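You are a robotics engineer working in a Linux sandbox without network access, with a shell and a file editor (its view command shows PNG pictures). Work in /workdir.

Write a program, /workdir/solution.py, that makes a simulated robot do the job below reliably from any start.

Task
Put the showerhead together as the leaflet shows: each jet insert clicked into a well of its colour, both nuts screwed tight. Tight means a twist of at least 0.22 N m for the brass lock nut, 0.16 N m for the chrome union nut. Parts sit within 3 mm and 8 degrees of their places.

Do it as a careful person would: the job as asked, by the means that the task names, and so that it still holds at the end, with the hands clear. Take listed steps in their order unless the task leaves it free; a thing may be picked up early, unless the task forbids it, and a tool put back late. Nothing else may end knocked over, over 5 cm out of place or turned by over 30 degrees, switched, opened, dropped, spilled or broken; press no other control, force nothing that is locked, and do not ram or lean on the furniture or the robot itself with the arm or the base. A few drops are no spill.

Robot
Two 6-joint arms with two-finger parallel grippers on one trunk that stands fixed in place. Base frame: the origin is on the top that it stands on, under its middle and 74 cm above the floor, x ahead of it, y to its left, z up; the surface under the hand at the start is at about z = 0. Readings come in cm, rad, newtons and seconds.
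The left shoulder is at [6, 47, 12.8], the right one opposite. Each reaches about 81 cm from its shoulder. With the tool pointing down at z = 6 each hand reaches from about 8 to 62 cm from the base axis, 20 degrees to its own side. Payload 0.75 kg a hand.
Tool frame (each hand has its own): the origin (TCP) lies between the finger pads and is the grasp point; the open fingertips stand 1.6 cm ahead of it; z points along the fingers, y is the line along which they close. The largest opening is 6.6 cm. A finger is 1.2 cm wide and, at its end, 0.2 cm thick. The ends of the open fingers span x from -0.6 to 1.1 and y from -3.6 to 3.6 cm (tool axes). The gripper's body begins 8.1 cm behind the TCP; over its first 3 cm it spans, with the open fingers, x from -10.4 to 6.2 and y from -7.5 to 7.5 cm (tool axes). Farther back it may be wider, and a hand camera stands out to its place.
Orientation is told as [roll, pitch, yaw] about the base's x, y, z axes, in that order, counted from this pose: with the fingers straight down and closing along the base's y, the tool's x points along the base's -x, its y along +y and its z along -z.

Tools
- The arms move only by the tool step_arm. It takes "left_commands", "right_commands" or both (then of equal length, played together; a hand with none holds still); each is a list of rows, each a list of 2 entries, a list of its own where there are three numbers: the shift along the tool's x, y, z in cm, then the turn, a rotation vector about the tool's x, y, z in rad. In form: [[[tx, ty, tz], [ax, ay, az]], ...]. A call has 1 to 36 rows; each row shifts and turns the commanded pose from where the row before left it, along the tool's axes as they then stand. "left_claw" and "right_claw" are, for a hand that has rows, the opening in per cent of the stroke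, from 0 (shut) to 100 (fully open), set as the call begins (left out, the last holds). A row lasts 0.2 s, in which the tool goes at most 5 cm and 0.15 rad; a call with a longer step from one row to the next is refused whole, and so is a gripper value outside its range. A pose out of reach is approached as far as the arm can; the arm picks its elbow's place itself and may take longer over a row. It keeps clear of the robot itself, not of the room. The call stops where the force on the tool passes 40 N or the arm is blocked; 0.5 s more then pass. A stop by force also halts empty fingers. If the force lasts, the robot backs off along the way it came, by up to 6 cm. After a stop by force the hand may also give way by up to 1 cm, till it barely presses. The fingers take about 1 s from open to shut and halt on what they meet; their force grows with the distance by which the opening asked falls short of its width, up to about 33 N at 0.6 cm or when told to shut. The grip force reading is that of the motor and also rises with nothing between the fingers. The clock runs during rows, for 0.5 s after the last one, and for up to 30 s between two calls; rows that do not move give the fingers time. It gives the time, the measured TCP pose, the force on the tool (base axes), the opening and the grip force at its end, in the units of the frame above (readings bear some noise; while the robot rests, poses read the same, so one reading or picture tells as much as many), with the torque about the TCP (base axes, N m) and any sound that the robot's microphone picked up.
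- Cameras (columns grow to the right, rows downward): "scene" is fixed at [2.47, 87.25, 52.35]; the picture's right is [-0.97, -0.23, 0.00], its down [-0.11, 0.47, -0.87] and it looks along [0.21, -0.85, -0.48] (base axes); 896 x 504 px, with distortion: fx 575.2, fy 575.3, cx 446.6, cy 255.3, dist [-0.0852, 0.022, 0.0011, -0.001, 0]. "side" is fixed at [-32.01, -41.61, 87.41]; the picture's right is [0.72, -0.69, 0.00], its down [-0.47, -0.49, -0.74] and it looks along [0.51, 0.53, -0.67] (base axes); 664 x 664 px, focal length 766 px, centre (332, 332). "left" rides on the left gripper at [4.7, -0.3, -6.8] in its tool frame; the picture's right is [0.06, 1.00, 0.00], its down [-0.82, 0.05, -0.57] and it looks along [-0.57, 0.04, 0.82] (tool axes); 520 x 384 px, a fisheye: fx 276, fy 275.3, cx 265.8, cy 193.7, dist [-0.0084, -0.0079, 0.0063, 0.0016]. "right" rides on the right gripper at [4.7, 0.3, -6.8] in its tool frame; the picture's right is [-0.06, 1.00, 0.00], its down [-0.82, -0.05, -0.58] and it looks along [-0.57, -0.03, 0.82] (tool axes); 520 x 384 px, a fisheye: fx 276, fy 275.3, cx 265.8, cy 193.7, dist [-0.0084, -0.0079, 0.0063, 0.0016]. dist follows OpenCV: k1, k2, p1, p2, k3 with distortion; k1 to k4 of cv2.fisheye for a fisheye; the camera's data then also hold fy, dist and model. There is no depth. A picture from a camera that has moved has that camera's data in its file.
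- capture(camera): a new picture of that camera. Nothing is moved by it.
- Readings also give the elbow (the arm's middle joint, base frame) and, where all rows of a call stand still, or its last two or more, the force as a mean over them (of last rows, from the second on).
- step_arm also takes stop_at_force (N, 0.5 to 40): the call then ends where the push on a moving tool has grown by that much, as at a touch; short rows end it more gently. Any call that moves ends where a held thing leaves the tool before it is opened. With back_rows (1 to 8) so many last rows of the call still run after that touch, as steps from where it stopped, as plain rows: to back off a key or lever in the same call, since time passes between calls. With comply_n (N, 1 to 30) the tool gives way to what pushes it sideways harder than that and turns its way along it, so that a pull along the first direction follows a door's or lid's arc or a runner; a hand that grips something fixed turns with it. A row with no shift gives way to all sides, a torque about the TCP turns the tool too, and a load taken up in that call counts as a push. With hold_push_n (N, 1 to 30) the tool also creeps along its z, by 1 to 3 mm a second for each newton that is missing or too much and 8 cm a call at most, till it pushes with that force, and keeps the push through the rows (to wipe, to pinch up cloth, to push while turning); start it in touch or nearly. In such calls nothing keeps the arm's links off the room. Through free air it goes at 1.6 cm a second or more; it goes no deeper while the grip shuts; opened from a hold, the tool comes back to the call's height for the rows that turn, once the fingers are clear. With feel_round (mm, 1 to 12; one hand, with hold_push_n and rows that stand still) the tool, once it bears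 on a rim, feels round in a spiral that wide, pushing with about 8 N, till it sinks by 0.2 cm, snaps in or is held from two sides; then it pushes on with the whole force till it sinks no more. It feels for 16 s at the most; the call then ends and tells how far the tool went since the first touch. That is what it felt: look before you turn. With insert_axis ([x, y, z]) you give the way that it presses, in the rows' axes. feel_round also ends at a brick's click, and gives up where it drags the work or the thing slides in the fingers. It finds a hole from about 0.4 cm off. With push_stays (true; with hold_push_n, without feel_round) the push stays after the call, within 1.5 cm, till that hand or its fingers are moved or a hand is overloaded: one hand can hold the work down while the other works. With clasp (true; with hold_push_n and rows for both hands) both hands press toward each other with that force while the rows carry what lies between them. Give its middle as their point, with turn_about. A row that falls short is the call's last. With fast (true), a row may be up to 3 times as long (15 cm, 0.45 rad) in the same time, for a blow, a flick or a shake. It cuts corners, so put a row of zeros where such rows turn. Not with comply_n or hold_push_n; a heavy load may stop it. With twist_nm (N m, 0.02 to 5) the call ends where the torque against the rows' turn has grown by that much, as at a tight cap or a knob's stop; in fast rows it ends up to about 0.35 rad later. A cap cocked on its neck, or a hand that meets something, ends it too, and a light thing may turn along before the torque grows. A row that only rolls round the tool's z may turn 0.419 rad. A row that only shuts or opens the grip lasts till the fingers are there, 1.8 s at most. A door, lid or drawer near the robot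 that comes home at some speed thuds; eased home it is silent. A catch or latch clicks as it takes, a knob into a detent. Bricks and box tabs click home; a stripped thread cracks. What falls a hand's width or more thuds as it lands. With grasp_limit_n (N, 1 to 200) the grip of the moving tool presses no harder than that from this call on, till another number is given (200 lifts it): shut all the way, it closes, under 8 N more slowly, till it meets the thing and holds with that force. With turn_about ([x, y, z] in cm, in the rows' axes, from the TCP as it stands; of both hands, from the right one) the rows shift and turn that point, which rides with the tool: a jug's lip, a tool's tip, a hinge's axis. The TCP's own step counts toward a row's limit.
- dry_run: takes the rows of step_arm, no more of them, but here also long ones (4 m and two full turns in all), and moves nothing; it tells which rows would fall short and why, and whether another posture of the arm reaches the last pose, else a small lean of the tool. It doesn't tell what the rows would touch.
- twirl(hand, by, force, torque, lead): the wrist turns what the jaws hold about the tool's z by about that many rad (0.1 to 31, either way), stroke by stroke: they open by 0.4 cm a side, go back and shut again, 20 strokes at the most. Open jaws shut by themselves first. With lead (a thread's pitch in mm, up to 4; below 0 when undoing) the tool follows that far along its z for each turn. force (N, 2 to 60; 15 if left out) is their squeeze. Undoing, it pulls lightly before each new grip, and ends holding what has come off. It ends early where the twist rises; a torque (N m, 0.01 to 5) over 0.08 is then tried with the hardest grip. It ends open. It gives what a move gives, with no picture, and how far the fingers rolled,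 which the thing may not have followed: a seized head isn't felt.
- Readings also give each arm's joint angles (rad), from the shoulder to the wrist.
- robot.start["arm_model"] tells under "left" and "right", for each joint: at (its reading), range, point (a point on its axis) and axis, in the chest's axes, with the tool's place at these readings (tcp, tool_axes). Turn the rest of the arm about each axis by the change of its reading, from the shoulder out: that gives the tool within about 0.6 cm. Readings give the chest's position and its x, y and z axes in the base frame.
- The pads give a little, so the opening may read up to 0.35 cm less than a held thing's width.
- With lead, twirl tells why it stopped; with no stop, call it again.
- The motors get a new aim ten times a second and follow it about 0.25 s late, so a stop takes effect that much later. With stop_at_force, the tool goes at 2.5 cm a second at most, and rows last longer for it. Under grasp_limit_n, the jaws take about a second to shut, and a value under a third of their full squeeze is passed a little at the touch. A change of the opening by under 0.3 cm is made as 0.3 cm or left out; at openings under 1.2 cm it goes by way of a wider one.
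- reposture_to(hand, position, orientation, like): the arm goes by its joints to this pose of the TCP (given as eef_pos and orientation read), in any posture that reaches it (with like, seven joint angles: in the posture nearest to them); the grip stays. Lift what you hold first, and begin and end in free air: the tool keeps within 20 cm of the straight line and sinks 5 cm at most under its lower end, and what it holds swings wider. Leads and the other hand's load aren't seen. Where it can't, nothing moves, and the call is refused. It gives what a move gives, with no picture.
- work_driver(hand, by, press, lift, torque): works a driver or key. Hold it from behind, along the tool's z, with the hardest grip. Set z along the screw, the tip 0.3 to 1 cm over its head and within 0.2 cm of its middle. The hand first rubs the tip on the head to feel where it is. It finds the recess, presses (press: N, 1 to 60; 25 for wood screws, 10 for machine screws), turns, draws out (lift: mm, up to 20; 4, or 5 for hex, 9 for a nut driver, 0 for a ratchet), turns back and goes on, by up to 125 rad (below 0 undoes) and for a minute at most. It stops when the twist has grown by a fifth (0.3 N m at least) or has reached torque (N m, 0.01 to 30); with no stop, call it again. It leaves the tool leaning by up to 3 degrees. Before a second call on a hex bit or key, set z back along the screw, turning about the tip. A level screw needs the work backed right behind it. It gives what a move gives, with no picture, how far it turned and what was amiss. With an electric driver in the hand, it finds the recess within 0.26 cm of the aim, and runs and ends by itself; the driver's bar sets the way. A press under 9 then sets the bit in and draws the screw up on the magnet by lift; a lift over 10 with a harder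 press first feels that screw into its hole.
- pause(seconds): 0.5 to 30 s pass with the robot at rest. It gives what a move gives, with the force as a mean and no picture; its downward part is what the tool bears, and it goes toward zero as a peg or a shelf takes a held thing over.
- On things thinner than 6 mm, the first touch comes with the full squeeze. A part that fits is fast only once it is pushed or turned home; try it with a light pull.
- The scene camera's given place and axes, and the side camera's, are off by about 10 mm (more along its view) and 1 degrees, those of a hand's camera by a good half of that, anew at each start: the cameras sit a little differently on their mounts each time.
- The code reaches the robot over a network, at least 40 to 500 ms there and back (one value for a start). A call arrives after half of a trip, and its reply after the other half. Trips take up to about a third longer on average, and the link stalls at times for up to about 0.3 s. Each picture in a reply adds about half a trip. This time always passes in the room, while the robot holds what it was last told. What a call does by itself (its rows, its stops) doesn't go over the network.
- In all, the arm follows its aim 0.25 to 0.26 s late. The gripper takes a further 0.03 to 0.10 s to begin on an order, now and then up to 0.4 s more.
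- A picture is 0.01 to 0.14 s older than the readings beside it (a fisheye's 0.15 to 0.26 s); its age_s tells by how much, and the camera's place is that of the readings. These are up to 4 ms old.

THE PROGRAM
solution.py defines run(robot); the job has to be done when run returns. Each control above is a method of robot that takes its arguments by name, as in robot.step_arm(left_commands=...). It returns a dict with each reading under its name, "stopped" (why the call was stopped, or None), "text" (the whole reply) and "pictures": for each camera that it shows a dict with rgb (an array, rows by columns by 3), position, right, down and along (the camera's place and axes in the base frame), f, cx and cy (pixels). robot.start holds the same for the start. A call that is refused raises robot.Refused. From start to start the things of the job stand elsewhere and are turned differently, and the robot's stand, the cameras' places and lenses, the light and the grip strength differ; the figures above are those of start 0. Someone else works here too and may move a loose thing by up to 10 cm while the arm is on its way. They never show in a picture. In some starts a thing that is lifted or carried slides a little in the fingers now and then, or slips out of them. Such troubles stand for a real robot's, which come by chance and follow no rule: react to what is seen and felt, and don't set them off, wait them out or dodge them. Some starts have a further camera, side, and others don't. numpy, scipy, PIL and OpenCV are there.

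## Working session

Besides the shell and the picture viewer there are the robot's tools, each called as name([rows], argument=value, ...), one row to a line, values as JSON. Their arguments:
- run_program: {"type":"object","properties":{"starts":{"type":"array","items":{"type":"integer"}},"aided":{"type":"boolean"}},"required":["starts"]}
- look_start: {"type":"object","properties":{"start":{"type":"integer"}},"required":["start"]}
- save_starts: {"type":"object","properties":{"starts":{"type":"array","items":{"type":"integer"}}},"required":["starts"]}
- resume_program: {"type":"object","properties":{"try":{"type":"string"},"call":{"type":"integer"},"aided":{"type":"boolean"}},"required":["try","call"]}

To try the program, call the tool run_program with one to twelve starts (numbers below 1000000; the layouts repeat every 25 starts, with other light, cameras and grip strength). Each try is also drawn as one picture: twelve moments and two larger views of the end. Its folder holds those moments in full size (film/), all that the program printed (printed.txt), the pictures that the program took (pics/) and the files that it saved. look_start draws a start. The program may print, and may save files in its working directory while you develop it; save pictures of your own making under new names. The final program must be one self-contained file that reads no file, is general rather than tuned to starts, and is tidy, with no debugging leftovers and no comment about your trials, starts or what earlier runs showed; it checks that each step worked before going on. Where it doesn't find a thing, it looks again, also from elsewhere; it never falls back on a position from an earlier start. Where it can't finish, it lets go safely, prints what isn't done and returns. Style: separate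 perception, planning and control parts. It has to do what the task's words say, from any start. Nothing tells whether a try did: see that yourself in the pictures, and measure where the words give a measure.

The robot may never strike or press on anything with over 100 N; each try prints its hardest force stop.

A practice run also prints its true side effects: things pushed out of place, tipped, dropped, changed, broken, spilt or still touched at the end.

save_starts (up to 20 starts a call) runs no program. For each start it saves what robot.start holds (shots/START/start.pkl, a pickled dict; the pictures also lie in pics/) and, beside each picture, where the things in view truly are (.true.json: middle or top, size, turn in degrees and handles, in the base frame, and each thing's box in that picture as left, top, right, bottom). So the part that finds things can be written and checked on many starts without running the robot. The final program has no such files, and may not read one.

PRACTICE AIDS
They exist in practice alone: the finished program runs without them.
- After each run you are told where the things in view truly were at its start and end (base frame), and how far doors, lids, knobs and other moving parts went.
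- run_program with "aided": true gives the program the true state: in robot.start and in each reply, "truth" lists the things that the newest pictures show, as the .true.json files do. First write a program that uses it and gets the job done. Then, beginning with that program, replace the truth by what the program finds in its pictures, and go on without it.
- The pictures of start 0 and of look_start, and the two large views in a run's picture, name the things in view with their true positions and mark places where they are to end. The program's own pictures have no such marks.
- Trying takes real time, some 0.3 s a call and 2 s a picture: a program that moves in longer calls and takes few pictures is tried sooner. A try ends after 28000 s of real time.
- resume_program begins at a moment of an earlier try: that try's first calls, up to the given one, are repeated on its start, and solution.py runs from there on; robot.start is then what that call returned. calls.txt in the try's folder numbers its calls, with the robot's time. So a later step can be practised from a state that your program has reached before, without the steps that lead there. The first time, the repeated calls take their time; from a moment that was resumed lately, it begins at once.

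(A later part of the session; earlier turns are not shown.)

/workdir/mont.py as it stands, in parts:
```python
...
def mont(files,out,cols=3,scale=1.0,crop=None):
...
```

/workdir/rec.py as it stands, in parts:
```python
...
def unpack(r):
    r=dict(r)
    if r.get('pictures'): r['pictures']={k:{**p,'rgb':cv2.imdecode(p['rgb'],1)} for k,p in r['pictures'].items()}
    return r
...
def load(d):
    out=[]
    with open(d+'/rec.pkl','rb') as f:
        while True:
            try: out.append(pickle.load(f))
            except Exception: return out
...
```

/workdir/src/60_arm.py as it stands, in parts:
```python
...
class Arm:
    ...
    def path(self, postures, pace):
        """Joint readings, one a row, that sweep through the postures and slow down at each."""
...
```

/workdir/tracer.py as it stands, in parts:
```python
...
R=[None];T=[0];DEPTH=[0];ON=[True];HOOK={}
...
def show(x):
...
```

```bash
cd /workdir && tail -n +85 runs/025_start57/out.txt | cut -c1-220 | head -50; head -30 runs/025_start57/out.txt | cut -c1-200
```

```text
[209 t413]   step -> heard: snap foot[32.17  6.14  1.55] F[ 1.58 -2.2  12.17] o2.24 snaps5
[209 t413]   push -> 17.0 foot[32.17  6.14  1.55] F[ 1.58 -2.2  12.17] o2.24 snaps5
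[217 t413]   sight -> <fit [32.04  6.13  1.53] t1.4 share0.66> err[ 0.06 -0.16  0.08] T0
[217 t413]   measure -> True [34.25  9.87  0.12] yaw-0.3
[217 t413]  take <orange jet insert [ 16.89 -14.62   1.25] t90 h179 s0.92 d13 err[-0.01 -0.12  0.05] T90><grasp c5.3 R slant62 tilt28 yaw179>
[221 t413]   inspect -> <orange jet insert [ 16.99 -14.68   1.14] t89 h-1 s0.90 d11 err[ 0.09 -0.18 -0.06] T90>
[221 t413]  take <orange jet insert [ 16.99 -14.68   1.15] t89 h-1 s0.91 d11 err[ 0.09 -0.18 -0.05] T90><grasp c5.3 R slant62 tilt27 yaw-1>
[224 t413]   inspect -> <orange jet insert [ 16.79 -14.61   1.16] t89 h179 s0.95 d11 err[-0.11 -0.11 -0.04] T90>
[224 t413]  take <orange jet insert [ 16.8  -14.61   1.17] t89 h179 s0.95 d11 err[-0.1  -0.11 -0.03] T90><grasp c5.3 R slant54 tilt35 yaw179>
[227 t413]   inspect -> <orange jet insert [ 17.   -14.67   1.19] t91 h-1 s0.89 d11 err[ 0.1  -0.17 -0.01] T90>
[227 t413]  take <orange jet insert [ 17.   -14.67   1.19] t91 h-1 s0.89 d11 err[ 0.1  -0.17 -0.01] T90><grasp c5.3 R slant62 tilt29 yaw-1>
[230 t413]   inspect -> <orange jet insert [ 16.78 -14.63   1.17] t88 h179 s0.88 d11 err[-0.12 -0.13 -0.03] T90>
[230 t413]  take <orange jet insert [ 16.78 -14.63   1.16] t88 h179 s0.89 d11 err[-0.12 -0.13 -0.04] T90><grasp c5.2 R slant54 tilt34 yaw179>
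[233 t413]   inspect -> <orange jet insert [ 16.99 -14.64   1.17] t91 h-1 s0.89 d11 err[ 0.09 -0.14 -0.03] T90>
[233 t413]  take <orange jet insert [ 16.99 -14.64   1.17] t91 h-1 s0.89 d11 err[ 0.09 -0.14 -0.03] T90><grasp c5.3 R slant62 tilt29 yaw-1>
[236 t413]   inspect -> <orange jet insert [ 16.77 -14.59   1.18] t88 h179 s0.90 d11 err[-0.13 -0.09 -0.02] T90>
[236 t413]  take <orange jet insert [ 16.77 -14.59   1.18] t88 h179 s0.90 d11 err[-0.13 -0.09 -0.02] T90><grasp c5.2 R slant54 tilt34 yaw179>
[239 t413]   inspect -> <orange jet insert [ 16.99 -14.66   1.17] t91 h-1 s0.90 d11 err[ 0.09 -0.16 -0.03] T90>
[239 t413]  take <orange jet insert [ 16.99 -14.66   1.17] t91 h-1 s0.90 d11 err[ 0.09 -0.16 -0.03] T90><grasp c5.3 R slant62 tilt29 yaw-1>
[242 t413]   inspect -> <orange jet insert [ 16.77 -14.6    1.16] t87 h179 s0.93 d11 err[-0.13 -0.1  -0.04] T90>
[242 t413]  take <orange jet insert [ 16.77 -14.6    1.16] t87 h179 s0.93 d11 err[-0.13 -0.1  -0.04] T90><grasp c5.2 R slant54 tilt33 yaw179>
[245 t413]   inspect -> <orange jet insert [ 16.99 -14.68   1.16] t91 h-1 s0.87 d11 err[ 0.09 -0.18 -0.04] T90>
[245 t413]  take <orange jet insert [ 16.99 -14.68   1.17] t90 h-1 s0.89 d11 err[ 0.09 -0.18 -0.03] T90><grasp c5.3 R slant62 tilt28 yaw-1>
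[248 t413]   inspect -> <orange jet insert [ 16.76 -14.62   1.16] t88 h179 s0.90 d11 err[-0.14 -0.12 -0.04] T90>
[248 t413]  take <orange jet insert [ 16.76 -14.62   1.16] t88 h179 s0.90 d11 err[-0.14 -0.12 -0.04] T90><grasp c5.2 R slant54 tilt34 yaw179>
[251 t413]   inspect -> <orange jet insert [ 16.98 -14.66   1.17] t91 h-1 s0.90 d11 err[ 0.08 -0.16 -0.03] T90>
[251 t413]  take <orange jet insert [ 16.98 -14.66   1.17] t91 h-1 s0.90 d11 err[ 0.08 -0.16 -0.03] T90><grasp c5.3 R slant62 tilt29 yaw-1>
[254 t413]   inspect -> <orange jet insert [ 16.77 -14.61   1.16] t87 h179 s0.92 d12 err[-0.13 -0.11 -0.04] T90>
[254 t413]  take <orange jet insert [ 16.77 -14.61   1.16] t87 h179 s0.94 d12 err[-0.13 -0.11 -0.04] T90><grasp c5.2 R slant54 tilt33 yaw179>
[257 t413]   inspect -> <orange jet insert [ 16.97 -14.66   1.2 ] t91 h-1 s0.89 d11 err[ 0.07 -0.16 -0.  ] T90>
[257 t413]  take <orange jet insert [ 16.97 -14.66   1.2 ] t91 h-1 s0.89 d11 err[ 0.07 -0.16 -0.  ] T90><grasp c5.3 R slant62 tilt29 yaw-1>
[260 t413]   inspect -> <orange jet insert [ 16.76 -14.59   1.16] t88 h179 s0.95 d12 err[-0.14 -0.09 -0.04] T90>
orange jet insert: it could not be taken
[260 t413]  take <orange jet insert [ 16.76 -14.59   1.16] t88 h179 s0.95 d12 err[-0.14 -0.09 -0.04] T90><grasp c5.3 R slant54 tilt34 yaw179>
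[263 t413]   inspect -> <orange jet insert [ 17.   -14.66   1.19] t91 h-1 s0.89 d11 err[ 0.1  -0.16 -0.01] T90>
[263 t413]  take <orange jet insert [ 17.   -14.66   1.19] t91 h-1 s0.89 d11 err[ 0.1  -0.16 -0.01] T90><grasp c5.3 R slant62 tilt29 yaw-1>
[266 t413]   inspect -> <orange jet insert [ 16.76 -14.6    1.15] t88 h179 s0.90 d12 err[-0.14 -0.1  -0.05] T90>
[266 t413]  take <orange jet insert [ 16.76 -14.6    1.15] t88 h179 s0.90 d12 err[-0.14 -0.1  -0.05] T90><grasp c5.2 R slant54 tilt34 yaw179>
[269 t413]   inspect -> <orange jet insert [ 16.98 -14.68   1.18] t91 h-1 s0.85 d11 err[ 0.08 -0.18 -0.02] T90>
[269 t413]  take <orange jet insert [ 16.98 -14.68   1.18] t91 h-1 s0.86 d11 err[ 0.08 -0.18 -0.02] T90><grasp c5.3 R slant62 tilt29 yaw-1>
[272 t413]   inspect -> <orange jet insert [ 16.8  -14.6    1.16] t88 h179 s0.95 d12 err[-0.1  -0.1  -0.04] T90>
[272 t413]  take <orange jet insert [ 16.8  -14.6    1.16] t88 h179 s0.95 d12 err[-0.1  -0.1  -0.04] T90><grasp c5.3 R slant54 tilt34 yaw179>
[275 t413]   inspect -> <orange jet insert [ 16.98 -14.67   1.13] t91 h-1 s0.89 d11 err[ 0.08 -0.17 -0.07] T90>
[275 t413]  take <orange jet insert [ 16.98 -14.67   1.13] t91 h-1 s0.89 d11 err[ 0.08 -0.17 -0.07] T90><grasp c5.3 R slant62 tilt29 yaw-1>
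[278 t413]   inspect -> <orange jet insert [ 16.75 -14.62   1.17] t87 h179 s0.89 d12 err[-0.15 -0.12 -0.03] T90>
[278 t413]  take <orange jet insert [ 16.75 -14.61   1.18] t87 h179 s0.89 d12 err[-0.15 -0.11 -0.02] T90><grasp c5.2 R slant54 tilt33 yaw179>
[281 t413]   inspect -> <orange jet insert [ 16.98 -14.66   1.17] t91 h-1 s0.90 d11 err[ 0.08 -0.16 -0.03] T90>
[281 t413]  take <orange jet insert [ 16.98 -14.66   1.17] t91 h-1 s0.90 d11 err[ 0.08 -0.16 -0.03] T90><grasp c5.3 R slant62 tilt29 yaw-1>
[284 t413]   inspect -> <orange jet insert [ 16.77 -14.6    1.16] t88 h178 s0.94 d11 err[-0.13 -0.1  -0.04] T90>
[284 t413]  take <orange jet insert [ 16.77 -14.6    1.16] t88 h178 s0.94 d11 err[-0.13 -0.1  -0.04] T90><grasp c5.2 R slant54 tilt34 yaw178>
[16 t0]  add_kit -> MISSED
[24 t0]  calibrate -> [34.33  9.83  0.12 -0.01] rms [0.4 0.6 0.8 1.  0.6 0.4 0.6 0.6 0.6 0.7 0.6 0.4]
[24 t0]  next_look -> (right, [35.22 -8.17  1.02]) missing 13
[26 t0]  next_look -> (right, [ 23.15 -20.1    1.02]) missing 12
[28 t0]  next_look -> (left, [29.47 33.86  1.02]) missing 9
[31 t0]  next_look -> (left, [29.37 15.86  1.02]) missing 5
[33 t0]  next_look -> (left, [17.47 33.93  1.02]) missing 1
[39 t0]  measure -> True [34.32  9.85  0.13] yaw-0.3
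[39 t0]  prepare -> 
      <orange jet insert [ 16.75 -14.54   1.27] t87 h-179 s0.89 d27 err[-0.15 -0.04  0.07] T90>
      <brass swivel [13.71 23.65  1.01] t97 h172 s0.78 d31 err[ 0.01 -0.15 -0.09] T98> n=13 missing ()
[39 t0]  look_closely <orange jet insert [ 16.75 -14.54   1.27] t87 h-179 s0.89 d27 err[-0.15 -0.04  0.07] T90>
[42 t0]   inspect -> <orange jet insert [ 16.89 -14.62   1.25] t90 h179 s0.92 d13 err[-0.01 -0.12  0.05] T90>
[42 t0]  take <green jet insert [22.34 11.23  1.96] t0 h71 s0.88 d27 err[ 0.04 -0.17  0.06] T0><grasp c0.0 L slant-0 tilt0 yaw-50>
[45 t0]   inspect -> <green jet insert [22.46 11.28  1.99] t0 h88 s0.96 d11 err[ 0.16 -0.12  0.09] T0>
[50 t128]   shut ->  tip[22.43 11.33  1.95] F[-0.47  0.96  0.4 ] o2.24
[53 t128]   fit_held -> [0.26 0.   2.52] sl-0.2 => [0.25 0.04 2.54] sl-0.2 share0.85 err[ 0.12 -0.16  0.1 ] T1
[53 t128]  mount green jet insert P[38.62  9.82  1.68]
[55 t128]   fit_held -> [0.25 0.04 2.54] sl-0.2 => [0.28 0.04 2.51] sl0.0 share0.76 err[ 0.13 -0.17  0.15] T0
[58 t142]   settle -> [-0.07 -0.01  0.15]
[62 t150]   lower -> True foot[38.62  9.83  1.69] F[-0.25 -0.28  7.28] o2.24
[63 t150]   fit_held -> [0.28 0.04 2.51] sl0.0 => [0.22 0.03 2.57] sl-0.8 share0.72 err[ 0.2  -0.19  0.08] T0
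[64 t152]   push -> 17.0 foot[38.62  9.83  1.67] F[ 0.51 -0.86 14.21] o2.24
[65 t154]   step -> heard: snap foot[38.6   9.87  1.6 ] F[ 3.4  -4.74 17.71] o2.24 snaps1
[65 t154]   push -> 23.21 foot[38.6   9.87  1.6 ] F[ 3.4  -4.74 17.71] o2.24 snaps1
[73 t154]   sight -> <fit [38.56  9.94  1.65] t1.6 share0.49> err[ 0.07 -0.08  0.2 ] T0
[73 t154]   measure -> True [34.3   9.88  0.15] yaw-0.2
[73 t154]  take <orange jet insert [12.01  5.08  0.97] t0 h6 s0.98 d17 err[ 0.11 -0.12 -0.03] T0><grasp c0.0 L slant-0 tilt0 yaw-82>
[75 t154]   inspect -> <orange jet insert [12.12  5.12  1.03] t0 h-68 s0.97 d12 err[ 0.22 -0.08  0.03] T0>
[79 t179]   shut ->  tip[12.11  5.21  0.97] F[ 0.1  -0.25  6.47] o2.24 snaps1
```

```bash
cd /workdir && cat mont.py && cat > /tmp/v.py <<'EOF'
import sys; sys.path.insert(0,'/workdir')
import rec,mont,numpy as np,cv2
d=sys.argv[1];ns=[int(x) for x in sys.argv[2].split(',')]
L=rec.load('/workdir/runs/'+d)
ims=[]
for n in ns:
    while L[n][0]!='capture': n-=1
    r=rec.unpack(L[n][2]);im=list(r['pictures'].values())[0]['rgb'].copy()
    cv2.putText(im,str(n),(5,20),0,.7,(255,255,0),2);ims.append(im)
mont.mont(ims,'/workdir/v/a.png',int(sys.argv[3]) if len(sys.argv)>3 else 3,float(sys.argv[4]) if len(sys.argv)>4 else 1)
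EOF
cp /tmp/v.py vw.py; python3 vw.py 025_start57 42,221,224,227 2 1.3; python3 - <<'EOF'
import sys; sys.path.insert(0,'/workdir')
import rec
L=rec.load('/workdir/runs/025_start57')
print([t for t in L[224][2].get('truth',L[223][2].get('truth',[])) if 'orange jet' in t['name']])
EOF
```

```text
import sys,cv2,numpy as np
def mont(files,out,cols=3,scale=1.0,crop=None):
    ims=[]
    for f in files:
        im=cv2.imread(f) if isinstance(f,str) else f
        if crop: im=im[crop[1]:crop[3],crop[0]:crop[2]]
        im=cv2.resize(im,None,fx=scale,fy=scale,interpolation=cv2.INTER_CUBIC if scale>1 else cv2.INTER_AREA)
        if isinstance(f,str): cv2.putText(im,f.split('/')[-1][:-4],(3,14),0,0.5,(0,255,255),1)
        ims.append(im)
    H=max(i.shape[0] for i in ims);W=max(i.shape[1] for i in ims)
    ims=[cv2.copyMakeBorder(i,0,H-i.shape[0],0,W-i.shape[1],0) for i in ims]
    while len(ims)%cols: ims.append(np.zeros_like(ims[0]))
    cv2.imwrite(out,np.vstack([np.hstack(ims[i:i+cols]) for i in range(0,len(ims),cols)]))
if __name__=='__main__':
    a=sys.argv[1:]; crop=None
    if a[3].startswith('c'): crop=[int(x) for x in a.pop(3)[1:].split(',')]
    mont(a[3:],a[0],int(a[1]),float(a[2]),crop)
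[{'name': 'orange jet insert', 'centre': [36.3, 13.7, 2.4], 'size': [2.4, 2.4, 1.9], 'yaw': 49.0, 'tilt': 0, 'foot_top_z': [1.4, 3.3]}, {'name': 'orange jet insert', 'centre': [29.8, 10.0, 2.4], 'size': [2.4, 2.4, 1.9], 'yaw': -146.0, 'tilt': 0, 'foot_top_z': [1.4, 3.3]}, {'name': 'orange jet insert', 'centre': [16.9, -14.5, 1.2], 'size': [2.4, 2.4, 1.9], 'yaw': -91.0, 'tilt': 90, 'foot_top_z': [-0.5, 2.8]}]
```

View /workdir/v/a.png

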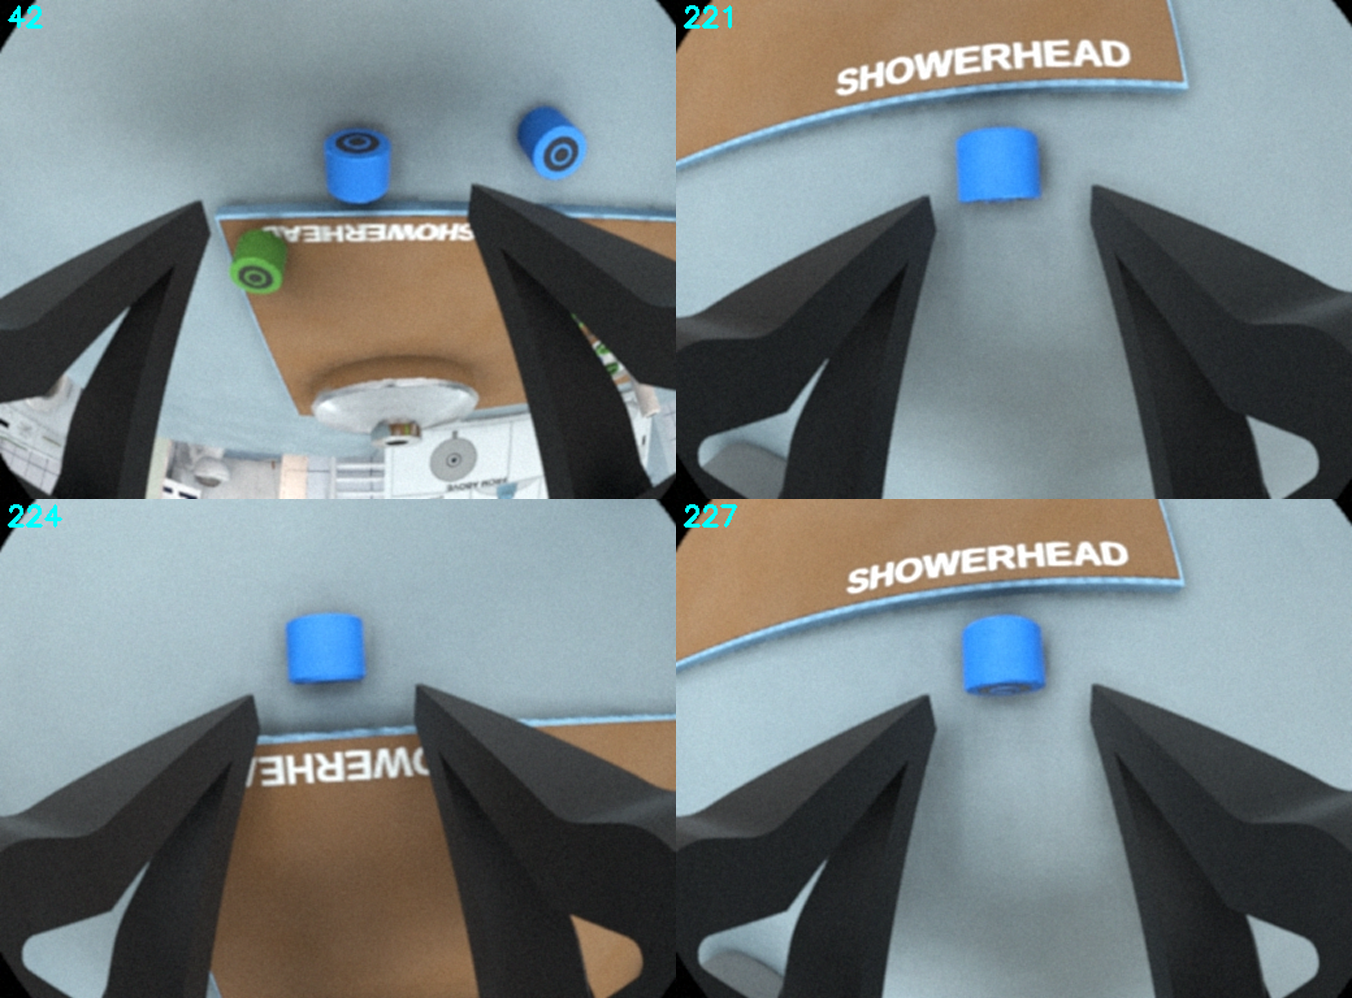

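```bash
cd /workdir && sed -i "s/\['rgb'\].copy()/['rgb'][:,:,::-1].copy()/" vw.py && tail -n 22 runs/025_start53/out.txt | cut -c1-220; grep -A8 "prepare ->" runs/025_start53/out.txt | cut -c1-200; cat snap.py snapio.py
```

```text
[495 t985]   sight -> <fit [34.21  9.93  7.55] t1.3 share0.59> err[0.12 0.05 0.05] T0
[503 t1009]   shut ->  tip[34.22  9.61  8.1 ] F[-1.9   2.15  0.23] o3.62 snaps6
[507 t1022]   turn_nut -> True [0.03 0.08 0.04 0.05] tip[34.51  9.92  7.99] F[ 0.3 -3.8 -1.4] o3.58 snaps6 j6 -2.40
[511 t1022]   sight -> <fit [34.19  9.94  7.66] t0.3 share0.45> err[ 0.09 -0.06  0.26] T0
[513 t1036]   shut ->  tip[34.15  9.64  8.34] F[ 0.73 -0.99 -0.27] o3.62 snaps6
[517 t1050]   turn_nut -> True [0.06 0.03 0.07 0.06] tip[34.56  9.91  8.21] F[ 0.6 -1.5  4.9] o3.58 snaps6 j6 -2.40
[521 t1050]   sight -> <fit [34.14  9.95  7.32] t1.6 share0.60> err[ 0.13 -0.01  0.02] T0
[526 t1068]   shut ->  tip[34.14  9.62  7.86] F[ 1.93 -2.29 -0.17] o3.65 snaps6
[530 t1083]   step -> stopped in row 13 (left hand): the torque grew by the amount asked; the commanded pose is now the measured one tip[34.6  10.03  7.83] F[-1.7  2.3  0.1] o3.58 snaps6
[530 t1083]   turn_nut -> False [0.06 0.04 0.04 0.03] tip[34.6  10.03  7.83] F[-1.7  2.3  0.1] o3.58 snaps6 j6 -2.26
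[535 t1083]   sight -> <fit [34.22 10.11  7.17] t1.1 share0.59> err[ 0.11  0.03 -0.03] T0
[538 t1100]   shut ->  tip[34.27  9.8   7.98] F[-0.94  0.64  0.08] o3.58 snaps6
[542 t1103]   tighten -> free 0.04 goal 0.34 got 0.36 tip[34.24  9.8   7.98] F[-0.2 -2.1  0.1] o3.58 snaps6 j6 2.28
[550 t1103]   sight -> <fit [34.25 10.01  7.32] t0.1 share0.70> err[ 0.14 -0.09  0.12] T0
[550 t1103]   measure -> True [34.25 10.01  0.11] yaw0.0
red strainer: it cannot be taken where it lies
red strainer: it cannot be taken where it lies
red strainer: it cannot be taken where it lies
red strainer: it cannot be taken where it lies
red strainer: it cannot be taken where it lies
Not mounted: red strainer, brass swivel, chrome union nut
real 1692 cpu 48
[33 t0]  prepare -> 
      <orange jet insert [16.85  5.54  1.22] t89 h-175 s0.92 d34 err[ 0.05 -0.06  0.02] T90>
      <green jet insert [ 16.82 -18.85   1.23] t86 h-174 s0.78 d26 err[ 0.02 -0.05  0.03] T90>
      <orange jet insert [ 30.81 -22.11   1.47] t31 h-87 s0.79 d27 err[ 0.11 -0.01  0.07] T31>
      <brass lock nut [24.86 25.82  2.59] t13 h89 s0.69 d26 err[ 0.16 -0.28  0.39] T0> n=13 missing ()
[33 t0]  look_closely <green jet insert [ 16.82 -18.85   1.23] t86 h-174 s0.78 d26 err[ 0.02 -0.05  0.03] T90>
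[36 t0]   inspect -> <green jet insert [ 16.94 -18.73   1.28] t89 h-177 s0.93 d14 err[0.14 0.07 0.08] T90>
[36 t0]  look_closely <orange jet insert [16.85  5.54  1.22] t89 h-175 s0.92 d34 err[ 0.05 -0.06  0.02] T90>
[39 t0]   inspect -> <orange jet insert [17.03  5.63  1.16] t90 h-177 s0.93 d14 err[ 0.23  0.03 -0.04] T90>
"""dev: snap.py DIR N.. replays a run with its own code and pickles the Assembly as it is when call N+1 is asked for."""
import sys,os;d=sys.argv[1];NS=[int(n) for n in sys.argv[2:]]
sys.path.insert(0,'/workdir/runs/'+d)
import io,contextlib,tracer,sol,rec,snapio
A=[];init=sol.Assembly.__init__
def i(s,*a): init(s,*a);A.append(s)
sol.Assembly.__init__=i
get=rec.Replay.__getattr__
def g(s,name):
    f=get(s,name)
    def call(**kw):
        if s.n in NS: snapio.save(A[0],s,f'/workdir/snaps/{d}_{s.n}.pkl')
        return f(**kw)
    return call
rec.Replay.__getattr__=g
with contextlib.redirect_stdout(io.StringIO()) as o: tracer.replay(d,max(NS))
print(o.getvalue()[-300:])
"""dev: pickles the program's state, with shapes by name and the robot left out."""
import pickle,sol
def shapes(): return {s.name:s for s in sol.PARTS_LIST}
def save(obj,robot,f):
    class P(pickle.Pickler):
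        def persistent_id(s,o): return 'robot' if o is robot else o.name if isinstance(o,sol.Shape) else None
    with open(f,'wb') as h: P(h).dump(obj)
def load(robot,name):
    class U(pickle.Unpickler):
        def persistent_load(s,i): return robot if i=='robot' else shapes()[i]
    return U(open(f'/workdir/snaps/{name}.pkl','rb')).load()
```

```bash
cd /workdir && grep -B32 -A6 "it could not be taken" runs/025_start63/out.txt | cut -c1-200; echo ======61; sed -n '/take <red strainer/,/mount red/p' runs/025_start61/out.txt | cut -c1-230;  echo ======62; sed -n '/take <red strainer/,/mount brass swivel/p' runs/025_start62/out.txt | cut -c1-230
```

```text
[183 t378]   step -> heard: snap foot[32.16 13.86  1.42] F[ 2.07 -1.61 25.02] o2.24 snaps4
[183 t378]   push -> 28.1 foot[32.16 13.86  1.42] F[ 2.07 -1.61 25.02] o2.24 snaps4
[191 t378]   sight -> <fit [32.13 13.84  1.45] t0.6 share0.93> err[ 0.12  0.15 -0.  ] T0
[191 t378]   measure -> True [34.3  10.15  0.01] yaw0.5
[191 t378]  take <green jet insert [17.4  10.73  1.14] t89 h-179 s0.91 d14 err[ 0.2   0.13 -0.06] T90><grasp c4.7 L slant54 tilt35 yaw-179>
[193 t378]   inspect -> <green jet insert [17.4  10.76  1.06] t91 h2 s0.88 d11 err[ 0.2   0.16 -0.14] T90>
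[193 t378]  take <green jet insert [17.4  10.76  1.06] t91 h2 s0.88 d11 err[ 0.2   0.16 -0.14] T90><grasp c4.9 L slant-62 tilt29 yaw-178>
[195 t378]   inspect -> <green jet insert [17.28 10.74  1.11] t90 h-179 s0.94 d11 err[ 0.08  0.14 -0.09] T90>
[195 t378]  take <green jet insert [17.28 10.74  1.11] t90 h-179 s0.94 d11 err[ 0.08  0.14 -0.09] T90><grasp c4.8 L slant54 tilt36 yaw-179>
[197 t378]   inspect -> <green jet insert [17.41 10.74  1.07] t91 h2 s0.85 d11 err[ 0.21  0.14 -0.13] T90>
[197 t378]  take <green jet insert [17.41 10.74  1.07] t91 h2 s0.85 d11 err[ 0.21  0.14 -0.13] T90><grasp c4.9 L slant-62 tilt29 yaw-178>
[199 t378]   inspect -> <green jet insert [17.27 10.72  1.11] t90 h-178 s0.94 d11 err[ 0.07  0.12 -0.09] T90>
[199 t378]  take <green jet insert [17.27 10.72  1.11] t90 h-178 s0.94 d11 err[ 0.07  0.12 -0.09] T90><grasp c4.8 L slant54 tilt36 yaw-178>
[201 t378]   inspect -> <green jet insert [17.39 10.74  1.07] t91 h1 s0.86 d11 err[ 0.19  0.14 -0.13] T90>
[201 t378]  take <green jet insert [17.39 10.74  1.07] t91 h1 s0.86 d11 err[ 0.19  0.14 -0.13] T90><grasp c4.9 L slant-62 tilt29 yaw-179>
[203 t378]   inspect -> <green jet insert [17.28 10.71  1.13] t90 h-178 s0.94 d11 err[ 0.08  0.11 -0.07] T90>
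[203 t378]  take <green jet insert [17.28 10.71  1.13] t90 h-178 s0.94 d11 err[ 0.08  0.11 -0.07] T90><grasp c4.8 L slant54 tilt36 yaw-178>
[205 t378]   inspect -> <green jet insert [17.38 10.75  1.08] t91 h2 s0.85 d11 err[ 0.18  0.15 -0.12] T90>
[205 t378]  take <green jet insert [17.38 10.75  1.08] t91 h1 s0.85 d11 err[ 0.18  0.15 -0.12] T90><grasp c4.9 L slant-62 tilt29 yaw-179>
[207 t378]   inspect -> <green jet insert [17.29 10.72  1.09] t90 h-178 s0.94 d11 err[ 0.09  0.12 -0.11] T90>
[207 t378]  take <green jet insert [17.29 10.72  1.09] t90 h-178 s0.94 d11 err[ 0.09  0.12 -0.11] T90><grasp c4.8 L slant54 tilt36 yaw-178>
[209 t378]   inspect -> <green jet insert [17.4  10.74  1.06] t91 h2 s0.84 d11 err[ 0.2   0.14 -0.14] T90>
[209 t378]  take <green jet insert [17.4  10.74  1.05] t91 h2 s0.84 d11 err[ 0.2   0.14 -0.15] T90><grasp c4.9 L slant-62 tilt29 yaw-178>
[211 t378]   inspect -> <green jet insert [17.27 10.71  1.14] t90 h-178 s0.94 d11 err[ 0.07  0.11 -0.06] T90>
[211 t378]  take <green jet insert [17.27 10.71  1.14] t90 h-178 s0.94 d11 err[ 0.07  0.11 -0.06] T90><grasp c4.8 L slant54 tilt36 yaw-178>
[213 t378]   inspect -> <green jet insert [17.4  10.73  1.06] t91 h1 s0.85 d11 err[ 0.2   0.13 -0.14] T90>
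[213 t378]  take <green jet insert [17.4  10.73  1.06] t91 h1 s0.85 d11 err[ 0.2   0.13 -0.14] T90><grasp c4.9 L slant-62 tilt29 yaw-179>
[215 t378]   inspect -> <green jet insert [17.27 10.74  1.07] t90 h-178 s0.92 d11 err[ 0.07  0.14 -0.13] T90>
[215 t378]  take <green jet insert [17.27 10.74  1.07] t90 h-178 s0.92 d11 err[ 0.07  0.14 -0.13] T90><grasp c4.8 L slant54 tilt36 yaw-178>
[217 t378]   inspect -> <green jet insert [17.39 10.75  1.08] t91 h2 s0.86 d11 err[ 0.19  0.15 -0.12] T90>
[217 t378]  take <green jet insert [17.39 10.75  1.08] t91 h2 s0.86 d11 err[ 0.19  0.15 -0.12] T90><grasp c4.9 L slant-62 tilt29 yaw-178>
[219 t378]   inspect -> <green jet insert [17.24 10.71  1.11] t91 h-178 s0.94 d11 err[ 0.04  0.11 -0.09] T90>
green jet insert or orange jet insert: it could not be taken
[219 t378]  take <green jet insert [17.24 10.71  1.11] t91 h-178 s0.94 d11 err[ 0.04  0.11 -0.09] T90><grasp c4.8 L slant54 tilt37 yaw-178>
[221 t378]   inspect -> <green jet insert [17.43 10.73  1.09] t88 h-179 s0.84 d11 err[ 0.23  0.13 -0.11] T90>
[231 t528]   shut ->  tip[17.56 10.79  0.75] F[-0.32  0.41  2.14] o2.24 snaps4
[234 t528]   fit_held -> [ 1.18 -0.    1.8 ] sl54.2 => [1.22 0.01 1.7 ] sl55.0 share1.00 err[0.09 0.2  0.03] T90
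[234 t528]  put_down  foot[18.34 10.72  4.61] F[ 0.  -0.2 -2.3] o2.24 snaps4
[236 t528]   fit_held -> [1.22 0.01 1.7 ] sl55.0 => [1.18 0.   1.74] sl54.9 share1.00 err[ 0.18  0.04 -0.03] T29
======61
[505 t1055]  take <red strainer [23.84 41.57  1.31] t37 h90 s0.93 d14 err[ 0.14 -0.23  0.11] T36><grasp c5.4 L slant-0 tilt37 yaw90>
[506 t1083]   step -> left hand out of reach, approached as far as the arm can: row 34 (row 34: the arm would meet the robot's body; short by 0.3 cm and 0.0 rad) tip[23.64 42.82  3.33] F[-0.3  0.7  1.9] o2.89 snaps6
[506 t1083]   take TROUBLE the left arm was stopped on its way
red strainer: the left arm was stopped on its way
[506 t1083]  take <red strainer [23.84 41.57  1.31] t37 h90 s0.93 d14 err[ 0.14 -0.23  0.11] T36><grasp c5.5 L slant-0 tilt37 yaw45>
[508 t1083]   inspect -> <red strainer [23.8  41.47  1.36] t36 h94 s0.90 d11 err[ 0.1  -0.33  0.16] T36>
[509 t1090]   step -> left hand out of reach, approached as far as the arm can: row 3 (row 3: the arm would meet the robot's body; short by 0.4 cm and 0.017 rad) tip[23.96 42.44  2.54] F[2.3 0.3 0.2] o2.89 snaps6
[510 t1091]   step -> left hand out of reach, approached as far as the arm can: row 2 (row 2: the arm would meet the robot's body; short by 0.4 cm and 0.017 rad) tip[23.95 42.43  2.53] F[ 1.4  1.5 -0.6] o2.89 snaps6
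[510 t1091]   take TROUBLE the fingers do not get round it
red strainer: the fingers do not get round it
[510 t1091]  take <red strainer [23.81 41.46  1.35] t35 h94 s0.90 d11 err[ 0.11 -0.34  0.15] T36><grasp c5.5 L slant-0 tilt35 yaw-86>
[512 t1091]   inspect -> <red strainer [23.82 41.5   1.33] t38 h90 s0.86 d11 err[ 0.12 -0.3   0.13] T36>
[513 t1100]   step -> left hand out of reach, approached as far as the arm can: row 3 (row 3: the arm would meet the robot's body; short by 0.4 cm and 0.017 rad) tip[24.02 42.39  2.47] F[-1.7 -0.5  0.4] o2.89 snaps6
[514 t1102]   take TROUBLE the fingers do not get round it
red strainer: the fingers do not get round it
[514 t1102]  take <red strainer [23.82 41.5   1.33] t38 h90 s0.86 d11 err[ 0.12 -0.3   0.13] T36><grasp c5.7 L slant-0 tilt38 yaw135>
[517 t1102]   inspect -> <red strainer [23.83 41.49  1.35] t35 h85 s0.85 d11 err[ 0.13 -0.31  0.15] T36>
[521 t1121]   shut ->  tip[23.82 41.24  1.23] F[0.54 0.49 1.13] o1.21 snaps6
[524 t1121]   fit_held -> [ 0.22 -0.    2.16] sl-0.1 => [0.22 0.01 2.25] sl16.8 share0.63 err[ 0.01 -0.33 -0.1 ] T38
[524 t1121]  put_down  foot[23.9  40.96  4.25] F[ 0.  -1.1 -1.8] o1.21 snaps6
[527 t1121]   fit_held -> [0.22 0.01 2.25] sl16.8 => [0.21 0.01 2.25] sl16.4 share0.62 err[ 0.24 -0.33 -0.08] T1
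[532 t1144]   lower -> False foot[30.11 43.81 -0.02] F[-0.06 -0.28  0.8 ] o1.21 snaps6
[537 t1144]   inspect -> <red strainer [30.18 43.76  0.67] t0 h115 s0.98 d16 err[ 0.18 -0.34 -0.03] T0>
[537 t1144]  take <red strainer [30.18 43.76  0.67] t0 h115 s0.98 d16 err[ 0.18 -0.34 -0.03] T0><grasp c0.0 L slant-0 tilt0 yaw-8>
[539 t1144]   inspect -> <red strainer [30.16 43.79  0.77] t0 h159 s0.85 d11 err[ 0.16 -0.31  0.07] T0>
[543 t1164]   shut ->  tip[29.94 43.84  0.64] F[ 0.07 -0.01  3.  ] o1.21 snaps6
[546 t1164]   fit_held -> [0.22 0.   2.26] sl0.3 => [0.13 0.02 2.36] sl9.5 share0.66 err[ 0.32 -0.3  -0.16] T0
[546 t1164]  mount red strainer P[34.05  9.62  9.31]
======62
[539 t1193]  take <red strainer [18.45 27.41  1.2 ] t26 h-179 s0.94 d14 err[0.15 0.11 0.1 ] T26><grasp c0.6 L slant-0 tilt26 yaw-14>
[541 t1193]   inspect -> <red strainer [18.44 27.4   1.14] t29 h179 s0.89 d11 err[0.14 0.1  0.04] T26>
[545 t1229]   shut ->  tip[18.51 27.2   1.13] F[0.   0.77 0.16] o1.17 snaps6
[548 t1229]   fit_held -> [0.35 0.   2.27] sl-0.2 => [ 0.47 -0.02  2.31] sl16.2 share0.75 err[ 0.26  0.11 -0.01] T26
[548 t1229]  put_down  foot[18.82 27.03  4.02] F[ 0.3  0.4 -1.3] o1.17 snaps6
[550 t1229]   fit_held -> [ 0.47 -0.02  2.31] sl16.2 => [ 0.45 -0.01  2.35] sl15.8 share0.94 err[ 0.24  0.   -0.16] T1
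[555 t1250]   lower -> False foot[15.29 24.11  0.1 ] F[-0.76  1.44  0.46] o1.17 snaps6
[560 t1250]   inspect -> <red strainer [15.34 24.1   0.69] t0 h67 s0.99 d16 err[ 0.14  0.1  -0.01] T0>
[560 t1250]  take <red strainer [15.34 24.1   0.69] t0 h67 s0.99 d16 err[ 0.14  0.1  -0.01] T0><grasp c0.0 L slant-0 tilt0 yaw-68>
[562 t1250]   inspect -> <red strainer [15.31 24.12  0.77] t0 h101 s0.89 d11 err[0.11 0.12 0.07] T0>
[567 t1273]   shut ->  tip[15.14 24.49  0.62] F[ 0.01 -0.17  1.14] o1.21 snaps6
[569 t1277]   step -> stopped in row 6 (left hand): the held thing left the tool; the commanded pose is now the measured one foot[15.16 24.39  3.55] F[ 0.3  0.3 -0.5] o0.0 snaps6
[569 t1277]   take TROUBLE the red strainer slipped out of the fingers
red strainer: the red strainer slipped out of the fingers
[569 t1277]  next_look -> (left, [17.34 22.13  0.92]) missing 1
[571 t1277]  take <red strainer [15.26 24.15  0.67] t0 h107 s0.98 d25 err[ 0.16  0.15 -0.03] T0><grasp c0.1 L slant-0 tilt0 yaw-113>
[573 t1277]   inspect -> <red strainer [15.18 24.12  0.76] t0 h83 s0.90 d11 err[0.08 0.12 0.06] T0>
[577 t1294]   shut ->  tip[15.27 24.3   0.51] F[ 0.31 -0.57  4.35] o1.21 snaps6
[580 t1294]   fit_held -> [ 0.23 -0.    2.21] sl-0.0 => [0.15 0.   2.24] sl12.8 share0.64 err[ 0.06 -0.01 -0.19] T0
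[580 t1294]  put_down  foot[15.31 23.93  3.54] F[ 0.7 -0.3 -2.8] o1.21 snaps6
[582 t1294]   fit_held -> [0.15 0.   2.24] sl12.8 => [0.12 0.   2.26] sl12.4 share0.85 err[ 0.17 -0.05 -0.14] T2
[587 t1314]   lower -> True foot[15.29 24.05 -0.1 ] F[-0.41 -1.27  5.23] o1.21 snaps6
[593 t1314]   inspect -> <red strainer [15.3  24.14  0.72] t0 h-13 s0.98 d16 err[0.1  0.14 0.02] T0>
[593 t1314]  take <red strainer [15.3  24.14  0.72] t0 h-13 s0.98 d16 err[0.1  0.14 0.02] T0><grasp c0.1 L slant-0 tilt0 yaw-23>
[595 t1314]   inspect -> <red strainer [15.32 24.14  0.77] t0 h153 s0.91 d11 err[0.12 0.14 0.07] T0>
[599 t1338]   shut ->  tip[15.27 24.2   0.72] F[-0.14  0.39  3.58] o1.21 snaps6
[602 t1338]   fit_held -> [ 0.29 -0.    2.29] sl0.3 => [ 0.28 -0.01  2.41] sl9.2 share0.69 err[ 0.33  0.09 -0.14] T1
[602 t1338]  mount red strainer P[34.29 10.19  9.26]
[604 t1338]   fit_held -> [ 0.28 -0.01  2.41] sl9.2 => [ 0.27 -0.01  2.44] sl9.4 share0.71 err[ 0.33  0.05 -0.15] T8
[614 t1367]   lower -> True foot[34.3  10.14  9.22] F[ 0.74 -1.16  4.68] o1.21 snaps6
[615 t1367]   fit_held -> [ 0.27 -0.01  2.44] sl9.4 => [0.25 0.01 2.46] sl9.3 share0.46 err[ 0.33  0.05 -0.19] T7
[622 t1367]   sight -> <fit [34.24 10.28  9.4 ] t0.3 share0.76> err[0.24 0.28 0.09] T0
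[622 t1367]   measure -> True [34.28 10.24 -0.01] yaw0.3
[622 t1367]  look_closely <brass swivel [15.21 37.7   0.94] t98 h178 s0.90 d25 err[ 0.21  0.2  -0.16] T98>
[624 t1367]   inspect -> <brass swivel [15.11 37.73  1.06] t97 h178 s0.78 d15 err[ 0.11  0.23 -0.04] T98>
[624 t1367]  take <brass swivel [15.11 37.73  1.06] t97 h178 s0.78 d15 err[ 0.11  0.23 -0.04] T98><grasp c8.4 L slant-120 tilt23 yaw-2>
[627 t1367]   inspect -> <brass swivel [15.11 37.68  1.03] t98 h177 s0.92 d12 err[ 0.11  0.18 -0.07] T98>
[631 t1414]   take TROUBLE the fingers do not get round it
brass swivel: the fingers do not get round it
[631 t1414]  take <brass swivel [15.11 37.68  1.03] t98 h177 s0.92 d12 err[ 0.11  0.18 -0.07] T98><grasp c10.2 L slant-120 tilt22 yaw-3>
[633 t1414]   inspect -> <brass swivel [15.12 37.71  1.02] t98 h177 s0.94 d12 err[ 0.12  0.21 -0.08] T98>
[634 t1425]   step -> left hand out of reach, approached as far as the arm can: row 4 (row 4: the arm would meet the robot's body; short by 0.3 cm and 0.0 rad) tip[16.29 37.64  1.95] F[ 0.7 -0.4  0.8] o3.86 snaps6
[635 t1427]   take TROUBLE the fingers do not get round it
brass swivel: the fingers do not get round it
[635 t1427]  take <brass swivel [15.12 37.71  1.02] t98 h177 s0.94 d12 err[ 0.12  0.21 -0.08] T98><grasp c11.2 L slant120 tilt22 yaw177>
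[638 t1427]   inspect -> <brass swivel [15.15 37.73  1.13] t98 h177 s0.56 d12 err[0.15 0.23 0.03] T98>
[639 t1444]   step -> left hand out of reach, approached as far as the arm can: row 2 (row 2: the arm would meet the robot's body; short by 0.3 cm and 0.0 rad) tip[16.63 37.68  3.15] F[0.  0.5 1.4] o3.86 snaps6
[640 t1446]   take TROUBLE the fingers do not get round it
brass swivel: the fingers do not get round it
[640 t1446]  take <brass swivel [15.15 37.73  1.13] t98 h177 s0.56 d12 err[0.15 0.23 0.03] T98><grasp c12.3 L slant-120 tilt22 yaw-3>
[643 t1446]   inspect -> <brass swivel [15.1  37.71  0.97] t96 h177 s0.92 d12 err[ 0.1   0.21 -0.13] T98>
[649 t1473]   shut ->  tip[15.86 37.75  0.67] F[-0.18  0.12  2.04] o2.18 snaps6
[652 t1473]   fit_held -> [-0.79  0.03  0.52] sl-121.0 => [-0.73  0.    0.54] sl-121.1 share0.71 err[ 0.06  0.22 -0.12] T99
[652 t1473]  put_down  foot[18.04 37.31  4.68] F[ 1.3  0.  -2.1] o2.18 snaps6
[654 t1473]   fit_held -> [-0.73  0.    0.54] sl-121.1 => [-0.69  0.01  0.46] sl-121.3 share0.89 err[ 0.08  0.19 -0.11] T106
[658 t1491]   lower -> True foot[26.31 31.86  2.77] F[ 1.33 -0.68  4.48] o2.18 snaps6
[663 t1491]   inspect -> <brass swivel [24.54 31.17  1.78] t97 h-160 s0.89 d17 err[ 0.14  0.17 -0.22] T98>
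[663 t1491]  take <brass swivel [24.54 31.17  1.78] t97 h-160 s0.89 d17 err[ 0.14  0.17 -0.22] T98><grasp c5.6 L slant-54 tilt43 yaw20>
[665 t1491]   inspect -> <brass swivel [24.44 31.09  1.96] t98 h-160 s0.85 d11 err[ 0.04  0.09 -0.04] T98>
[675 t1542]   settle -> [-0.11 -0.02  0.19]
[676 t1544]   shut ->  tip[25.68 31.52  1.54] F[-0.65  1.38  2.29] o2.18 snaps6
[679 t1544]   fit_held -> [-0.78 -0.03  1.68] sl-55.2 => [-0.79 -0.04  1.65] sl-54.8 share0.74 err[0.04 0.1  0.05] T97
[679 t1544]  put_down  foot[26.58 31.35  6.03] F[ 0.   0.5 -1.8] o2.18 snaps6
[681 t1544]   fit_held -> [-0.79 -0.04  1.65] sl-54.8 => [-0.77 -0.05  1.64] sl-54.7 share0.79 err[ 0.15  0.17 -0.03] T14
[685 t1565]   lower -> True foot[26.77 30.71  1.23] F[-3.29  2.65  3.72] o2.18 snaps6
[691 t1565]   inspect -> <brass swivel [26.85 30.73  3.15] t0 h-11 s0.78 d17 err[0.15 0.23 0.05] T0>
[691 t1565]  take <brass swivel [26.85 30.73  3.15] t0 h-11 s0.78 d17 err[0.15 0.23 0.05] T0><grasp c0.0 L slant-0 tilt0 yaw-38>
[693 t1565]   inspect -> <brass swivel [26.82 30.7   3.15] t0 h15 s0.74 d12 err[0.12 0.2  0.05] T0>
[699 t1591]   shut ->  tip[26.62 30.87  3.53] F[ 0.59 -0.7   0.81] o1.44 snaps6
[702 t1591]   fit_held -> [ 0.19 -0.01  4.2 ] sl0.4 => [ 0.07 -0.    4.25] sl0.6 share0.85 err[0.09 0.26 0.01] T0
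[702 t1591]  mount brass swivel P[34.28 10.23  9.54]
```

```bash
cd /workdir && timeout 500 python3 snap.py 025_start53 550 && cat > /tmp/t.py <<'EOF'
import sys; sys.path.insert(0,'/workdir')
import tracer,snapio
from tracer import *
class Rb: truth=None;n=0;start={}
R[0]=Rb()
A=snapio.load(None,'025_start53_550')
for p in A.world.loose: print(show(p),p.level)
print(A.world.kit.place)
EOF
python3 /tmp/t.py
```

```text
 T0
[550 t1103]   measure -> True [34.25 10.01  0.11] yaw0.0
red strainer: it cannot be taken where it lies
red strainer: it cannot be taken where it lies
red strainer: it cannot be taken where it lies
red strainer: it cannot be taken where it lies
red strainer: it cannot be taken where it lies
end

<brass swivel [16.3  25.46  2.3 ] t0 h-0 s0.89 d28 > 0.09279606308575873
<red strainer [20.23 39.24  0.82] t0 h-137 s0.87 d26 > 0.09279606308575873
<chrome union nut [26.63 32.78  2.6 ] t0 h-121 s0.81 d24 > 0.9927960630857587
[34.38  9.98  0.09  6.28]
```

```bash
cd /workdir && cat src/10_geometry.py | sed -n 75,190p
```

```text
    return frame(pose[:3, 3] + step[:3], rotation(step[3:]) @ pose[:3, :3])


def shifted(pose, shift):
    return frame(pose[:3, 3] + shift, pose[:3, :3])


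def difference(pose, reference):
    """The step that nudges reference into pose."""
    return np.r_[pose[:3, 3] - reference[:3, 3], rotation_vector(pose[:3, :3] @ reference[:3, :3].T)]


def tool_axes(yaw, pitch=0.0, roll=0.0):
    """Fingers down, camera looking along yaw; pitch leans the camera's view towards the vertical."""
    return Rotation.from_euler("ZYX", [yaw, pitch, roll]).as_matrix() @ FINGERS_DOWN


def squared_up(matrix):
    u, _, v = np.linalg.svd(matrix)
    return u @ v


class ArmModel:
    """An arm's kinematics, with the errors that lie between its readings and where it truly is.

    The errors are six joint offsets, the sag of three joints under the arm's weight and the
    camera's seat on the hand, each in units of its expected spread.
    """

    SPREAD = np.r_[[0.03, 0.015, 0.015, 0.05, 0.03, 0.02], [0.002, 0.004, 0.005], [0.5] * 3, [0.01] * 3]

    def __init__(self, start, side):
        data = start["arm_model"][side]
        self.used = [i for i, axis in enumerate(data["axis"]) if np.any(axis)]
        chest = frame(start["chest position"], squared_up(np.array(start["chest axes"]).T))
        self.home = np.array(data["at"])[self.used]
        self.limits = np.array(data["range"])[self.used]
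        self.points = apply(chest, np.array(data["point"])[self.used])
        self.axes = unit(np.array(data["axis"])[self.used] @ chest[:3, :3].T)
        self.home_tool = chest @ frame(data["tcp"], squared_up(np.array(data["tool_axes"]).T))
        self.shoulder = self.points[1]
        self.given_seat = frame(CAMERA_SEAT[side][0], rotation(np.radians(CAMERA_SEAT[side][1])))
        self.errors = np.zeros(len(self.SPREAD))

    def chain(self, joints):
        """The tool's pose, and a point on each joint's axis and its direction."""
        turn, shift = np.eye(3), np.zeros(3)
        points, axes = np.empty((6, 3)), np.empty((6, 3))
        for i, (point, axis) in enumerate(zip(self.points, self.axes)):
            points[i], axes[i] = turn @ point + shift, turn @ axis
            turn = turn @ rotation(axis * (joints[i] - self.home[i]))
            shift = points[i] - turn @ point
        return frame(shift, turn) @ self.home_tool, points, axes

    def jacobian(self, joints, point=None):
        tool, points, axes = self.chain(joints)
        return np.hstack([cross(axes, (tool[:3, 3] if point is None else point) - points), axes]).T

    def joints_at(self, pose, seed):
        """Joint angles that give this pose in the error-free model, or None."""
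        joints = np.array(seed, float)
        for _ in range(25):
            tool, points, axes = self.chain(joints)
            miss = difference(pose, tool)
            if np.abs(miss[:3]).max() < 1e-3 and np.abs(miss[3:]).max() < 1e-4:
                return joints
            jacobian = np.hstack([cross(axes, tool[:3, 3] - points), axes]).T
            step = np.linalg.lstsq(jacobian, miss, rcond=1e-7)[0]
            joints += step * min(1.0, 0.5 / np.abs(step).max())
        return None

    def joint_errors(self, joints):
        errors = self.errors * self.SPREAD
        tool, points, axes = self.chain(joints)
        masses = np.array([points[1] + points[2], points[2] + points[4], points[4] + tool[:3, 3]]) / 2
        result = errors[:6].copy()
        for k, joint in enumerate((1, 2, 4)):
            moment = cross((masses[k:] - points[joint]).sum(0), -0.075 * UP) @ axes[joint]
            result[joint] += errors[6 + k] * moment
        return result

    def seat(self):
        return nudged(self.given_seat, (self.errors * self.SPREAD)[9:])

    def tool(self, readings):
        return self.chain(readings + self.joint_errors(readings))[0]

    def camera(self, readings):
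        return self.tool(readings) @ self.seat()

    def readings_for(self, pose, seed=None, slack=False):
        """The joint readings at which the tool truly has this pose, or None where it is out of reach.

        Plans keep a margin to the arm's limits, which is left as slack for corrections.
        """
        wrist = pose[:3, 3] - WRIST_TO_TCP * pose[:3, 2]
        if np.linalg.norm(wrist - self.shoulder) > WRIST_REACH - (0.0 if slack else 0.6):
            return None
        joints = self.joints_at(pose, self.rough_joints(pose) if seed is None else seed)
        if joints is None:
            return None
        readings = joints - self.joint_errors(joints - self.joint_errors(joints))
        margin = min((readings - self.limits[:, 0]).min(), (self.limits[:, 1] - readings).min(),
                     readings[4] - 0.12)
        return readings if margin > (0.04 if slack else 0.12) else None

    def rough_joints(self, pose):
        """A posture near the pose, with the elbow up and the forearm not rolled over."""
        wrist = pose[:3, 3] - WRIST_TO_TCP * pose[:3, 2]
        swing = bearing(wrist - self.shoulder) - bearing(self.points[4] - self.shoulder)
        joints = np.array([self.home[0] + swing * self.axes[0, 2], 0.0, 1.6, 0.0, 1.5, 0.0])
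        joints[0] = (joints[0] + np.pi) % (2 * np.pi) - np.pi
        tool, _, axes = self.chain(joints)
        aligned = turn_onto(pose[:3, 2], tool[:3, 2]) @ pose[:3, :3]
        joints[5] = rotation_vector(aligned @ tool[:3, :3].T) @ axes[5]
        return joints
```

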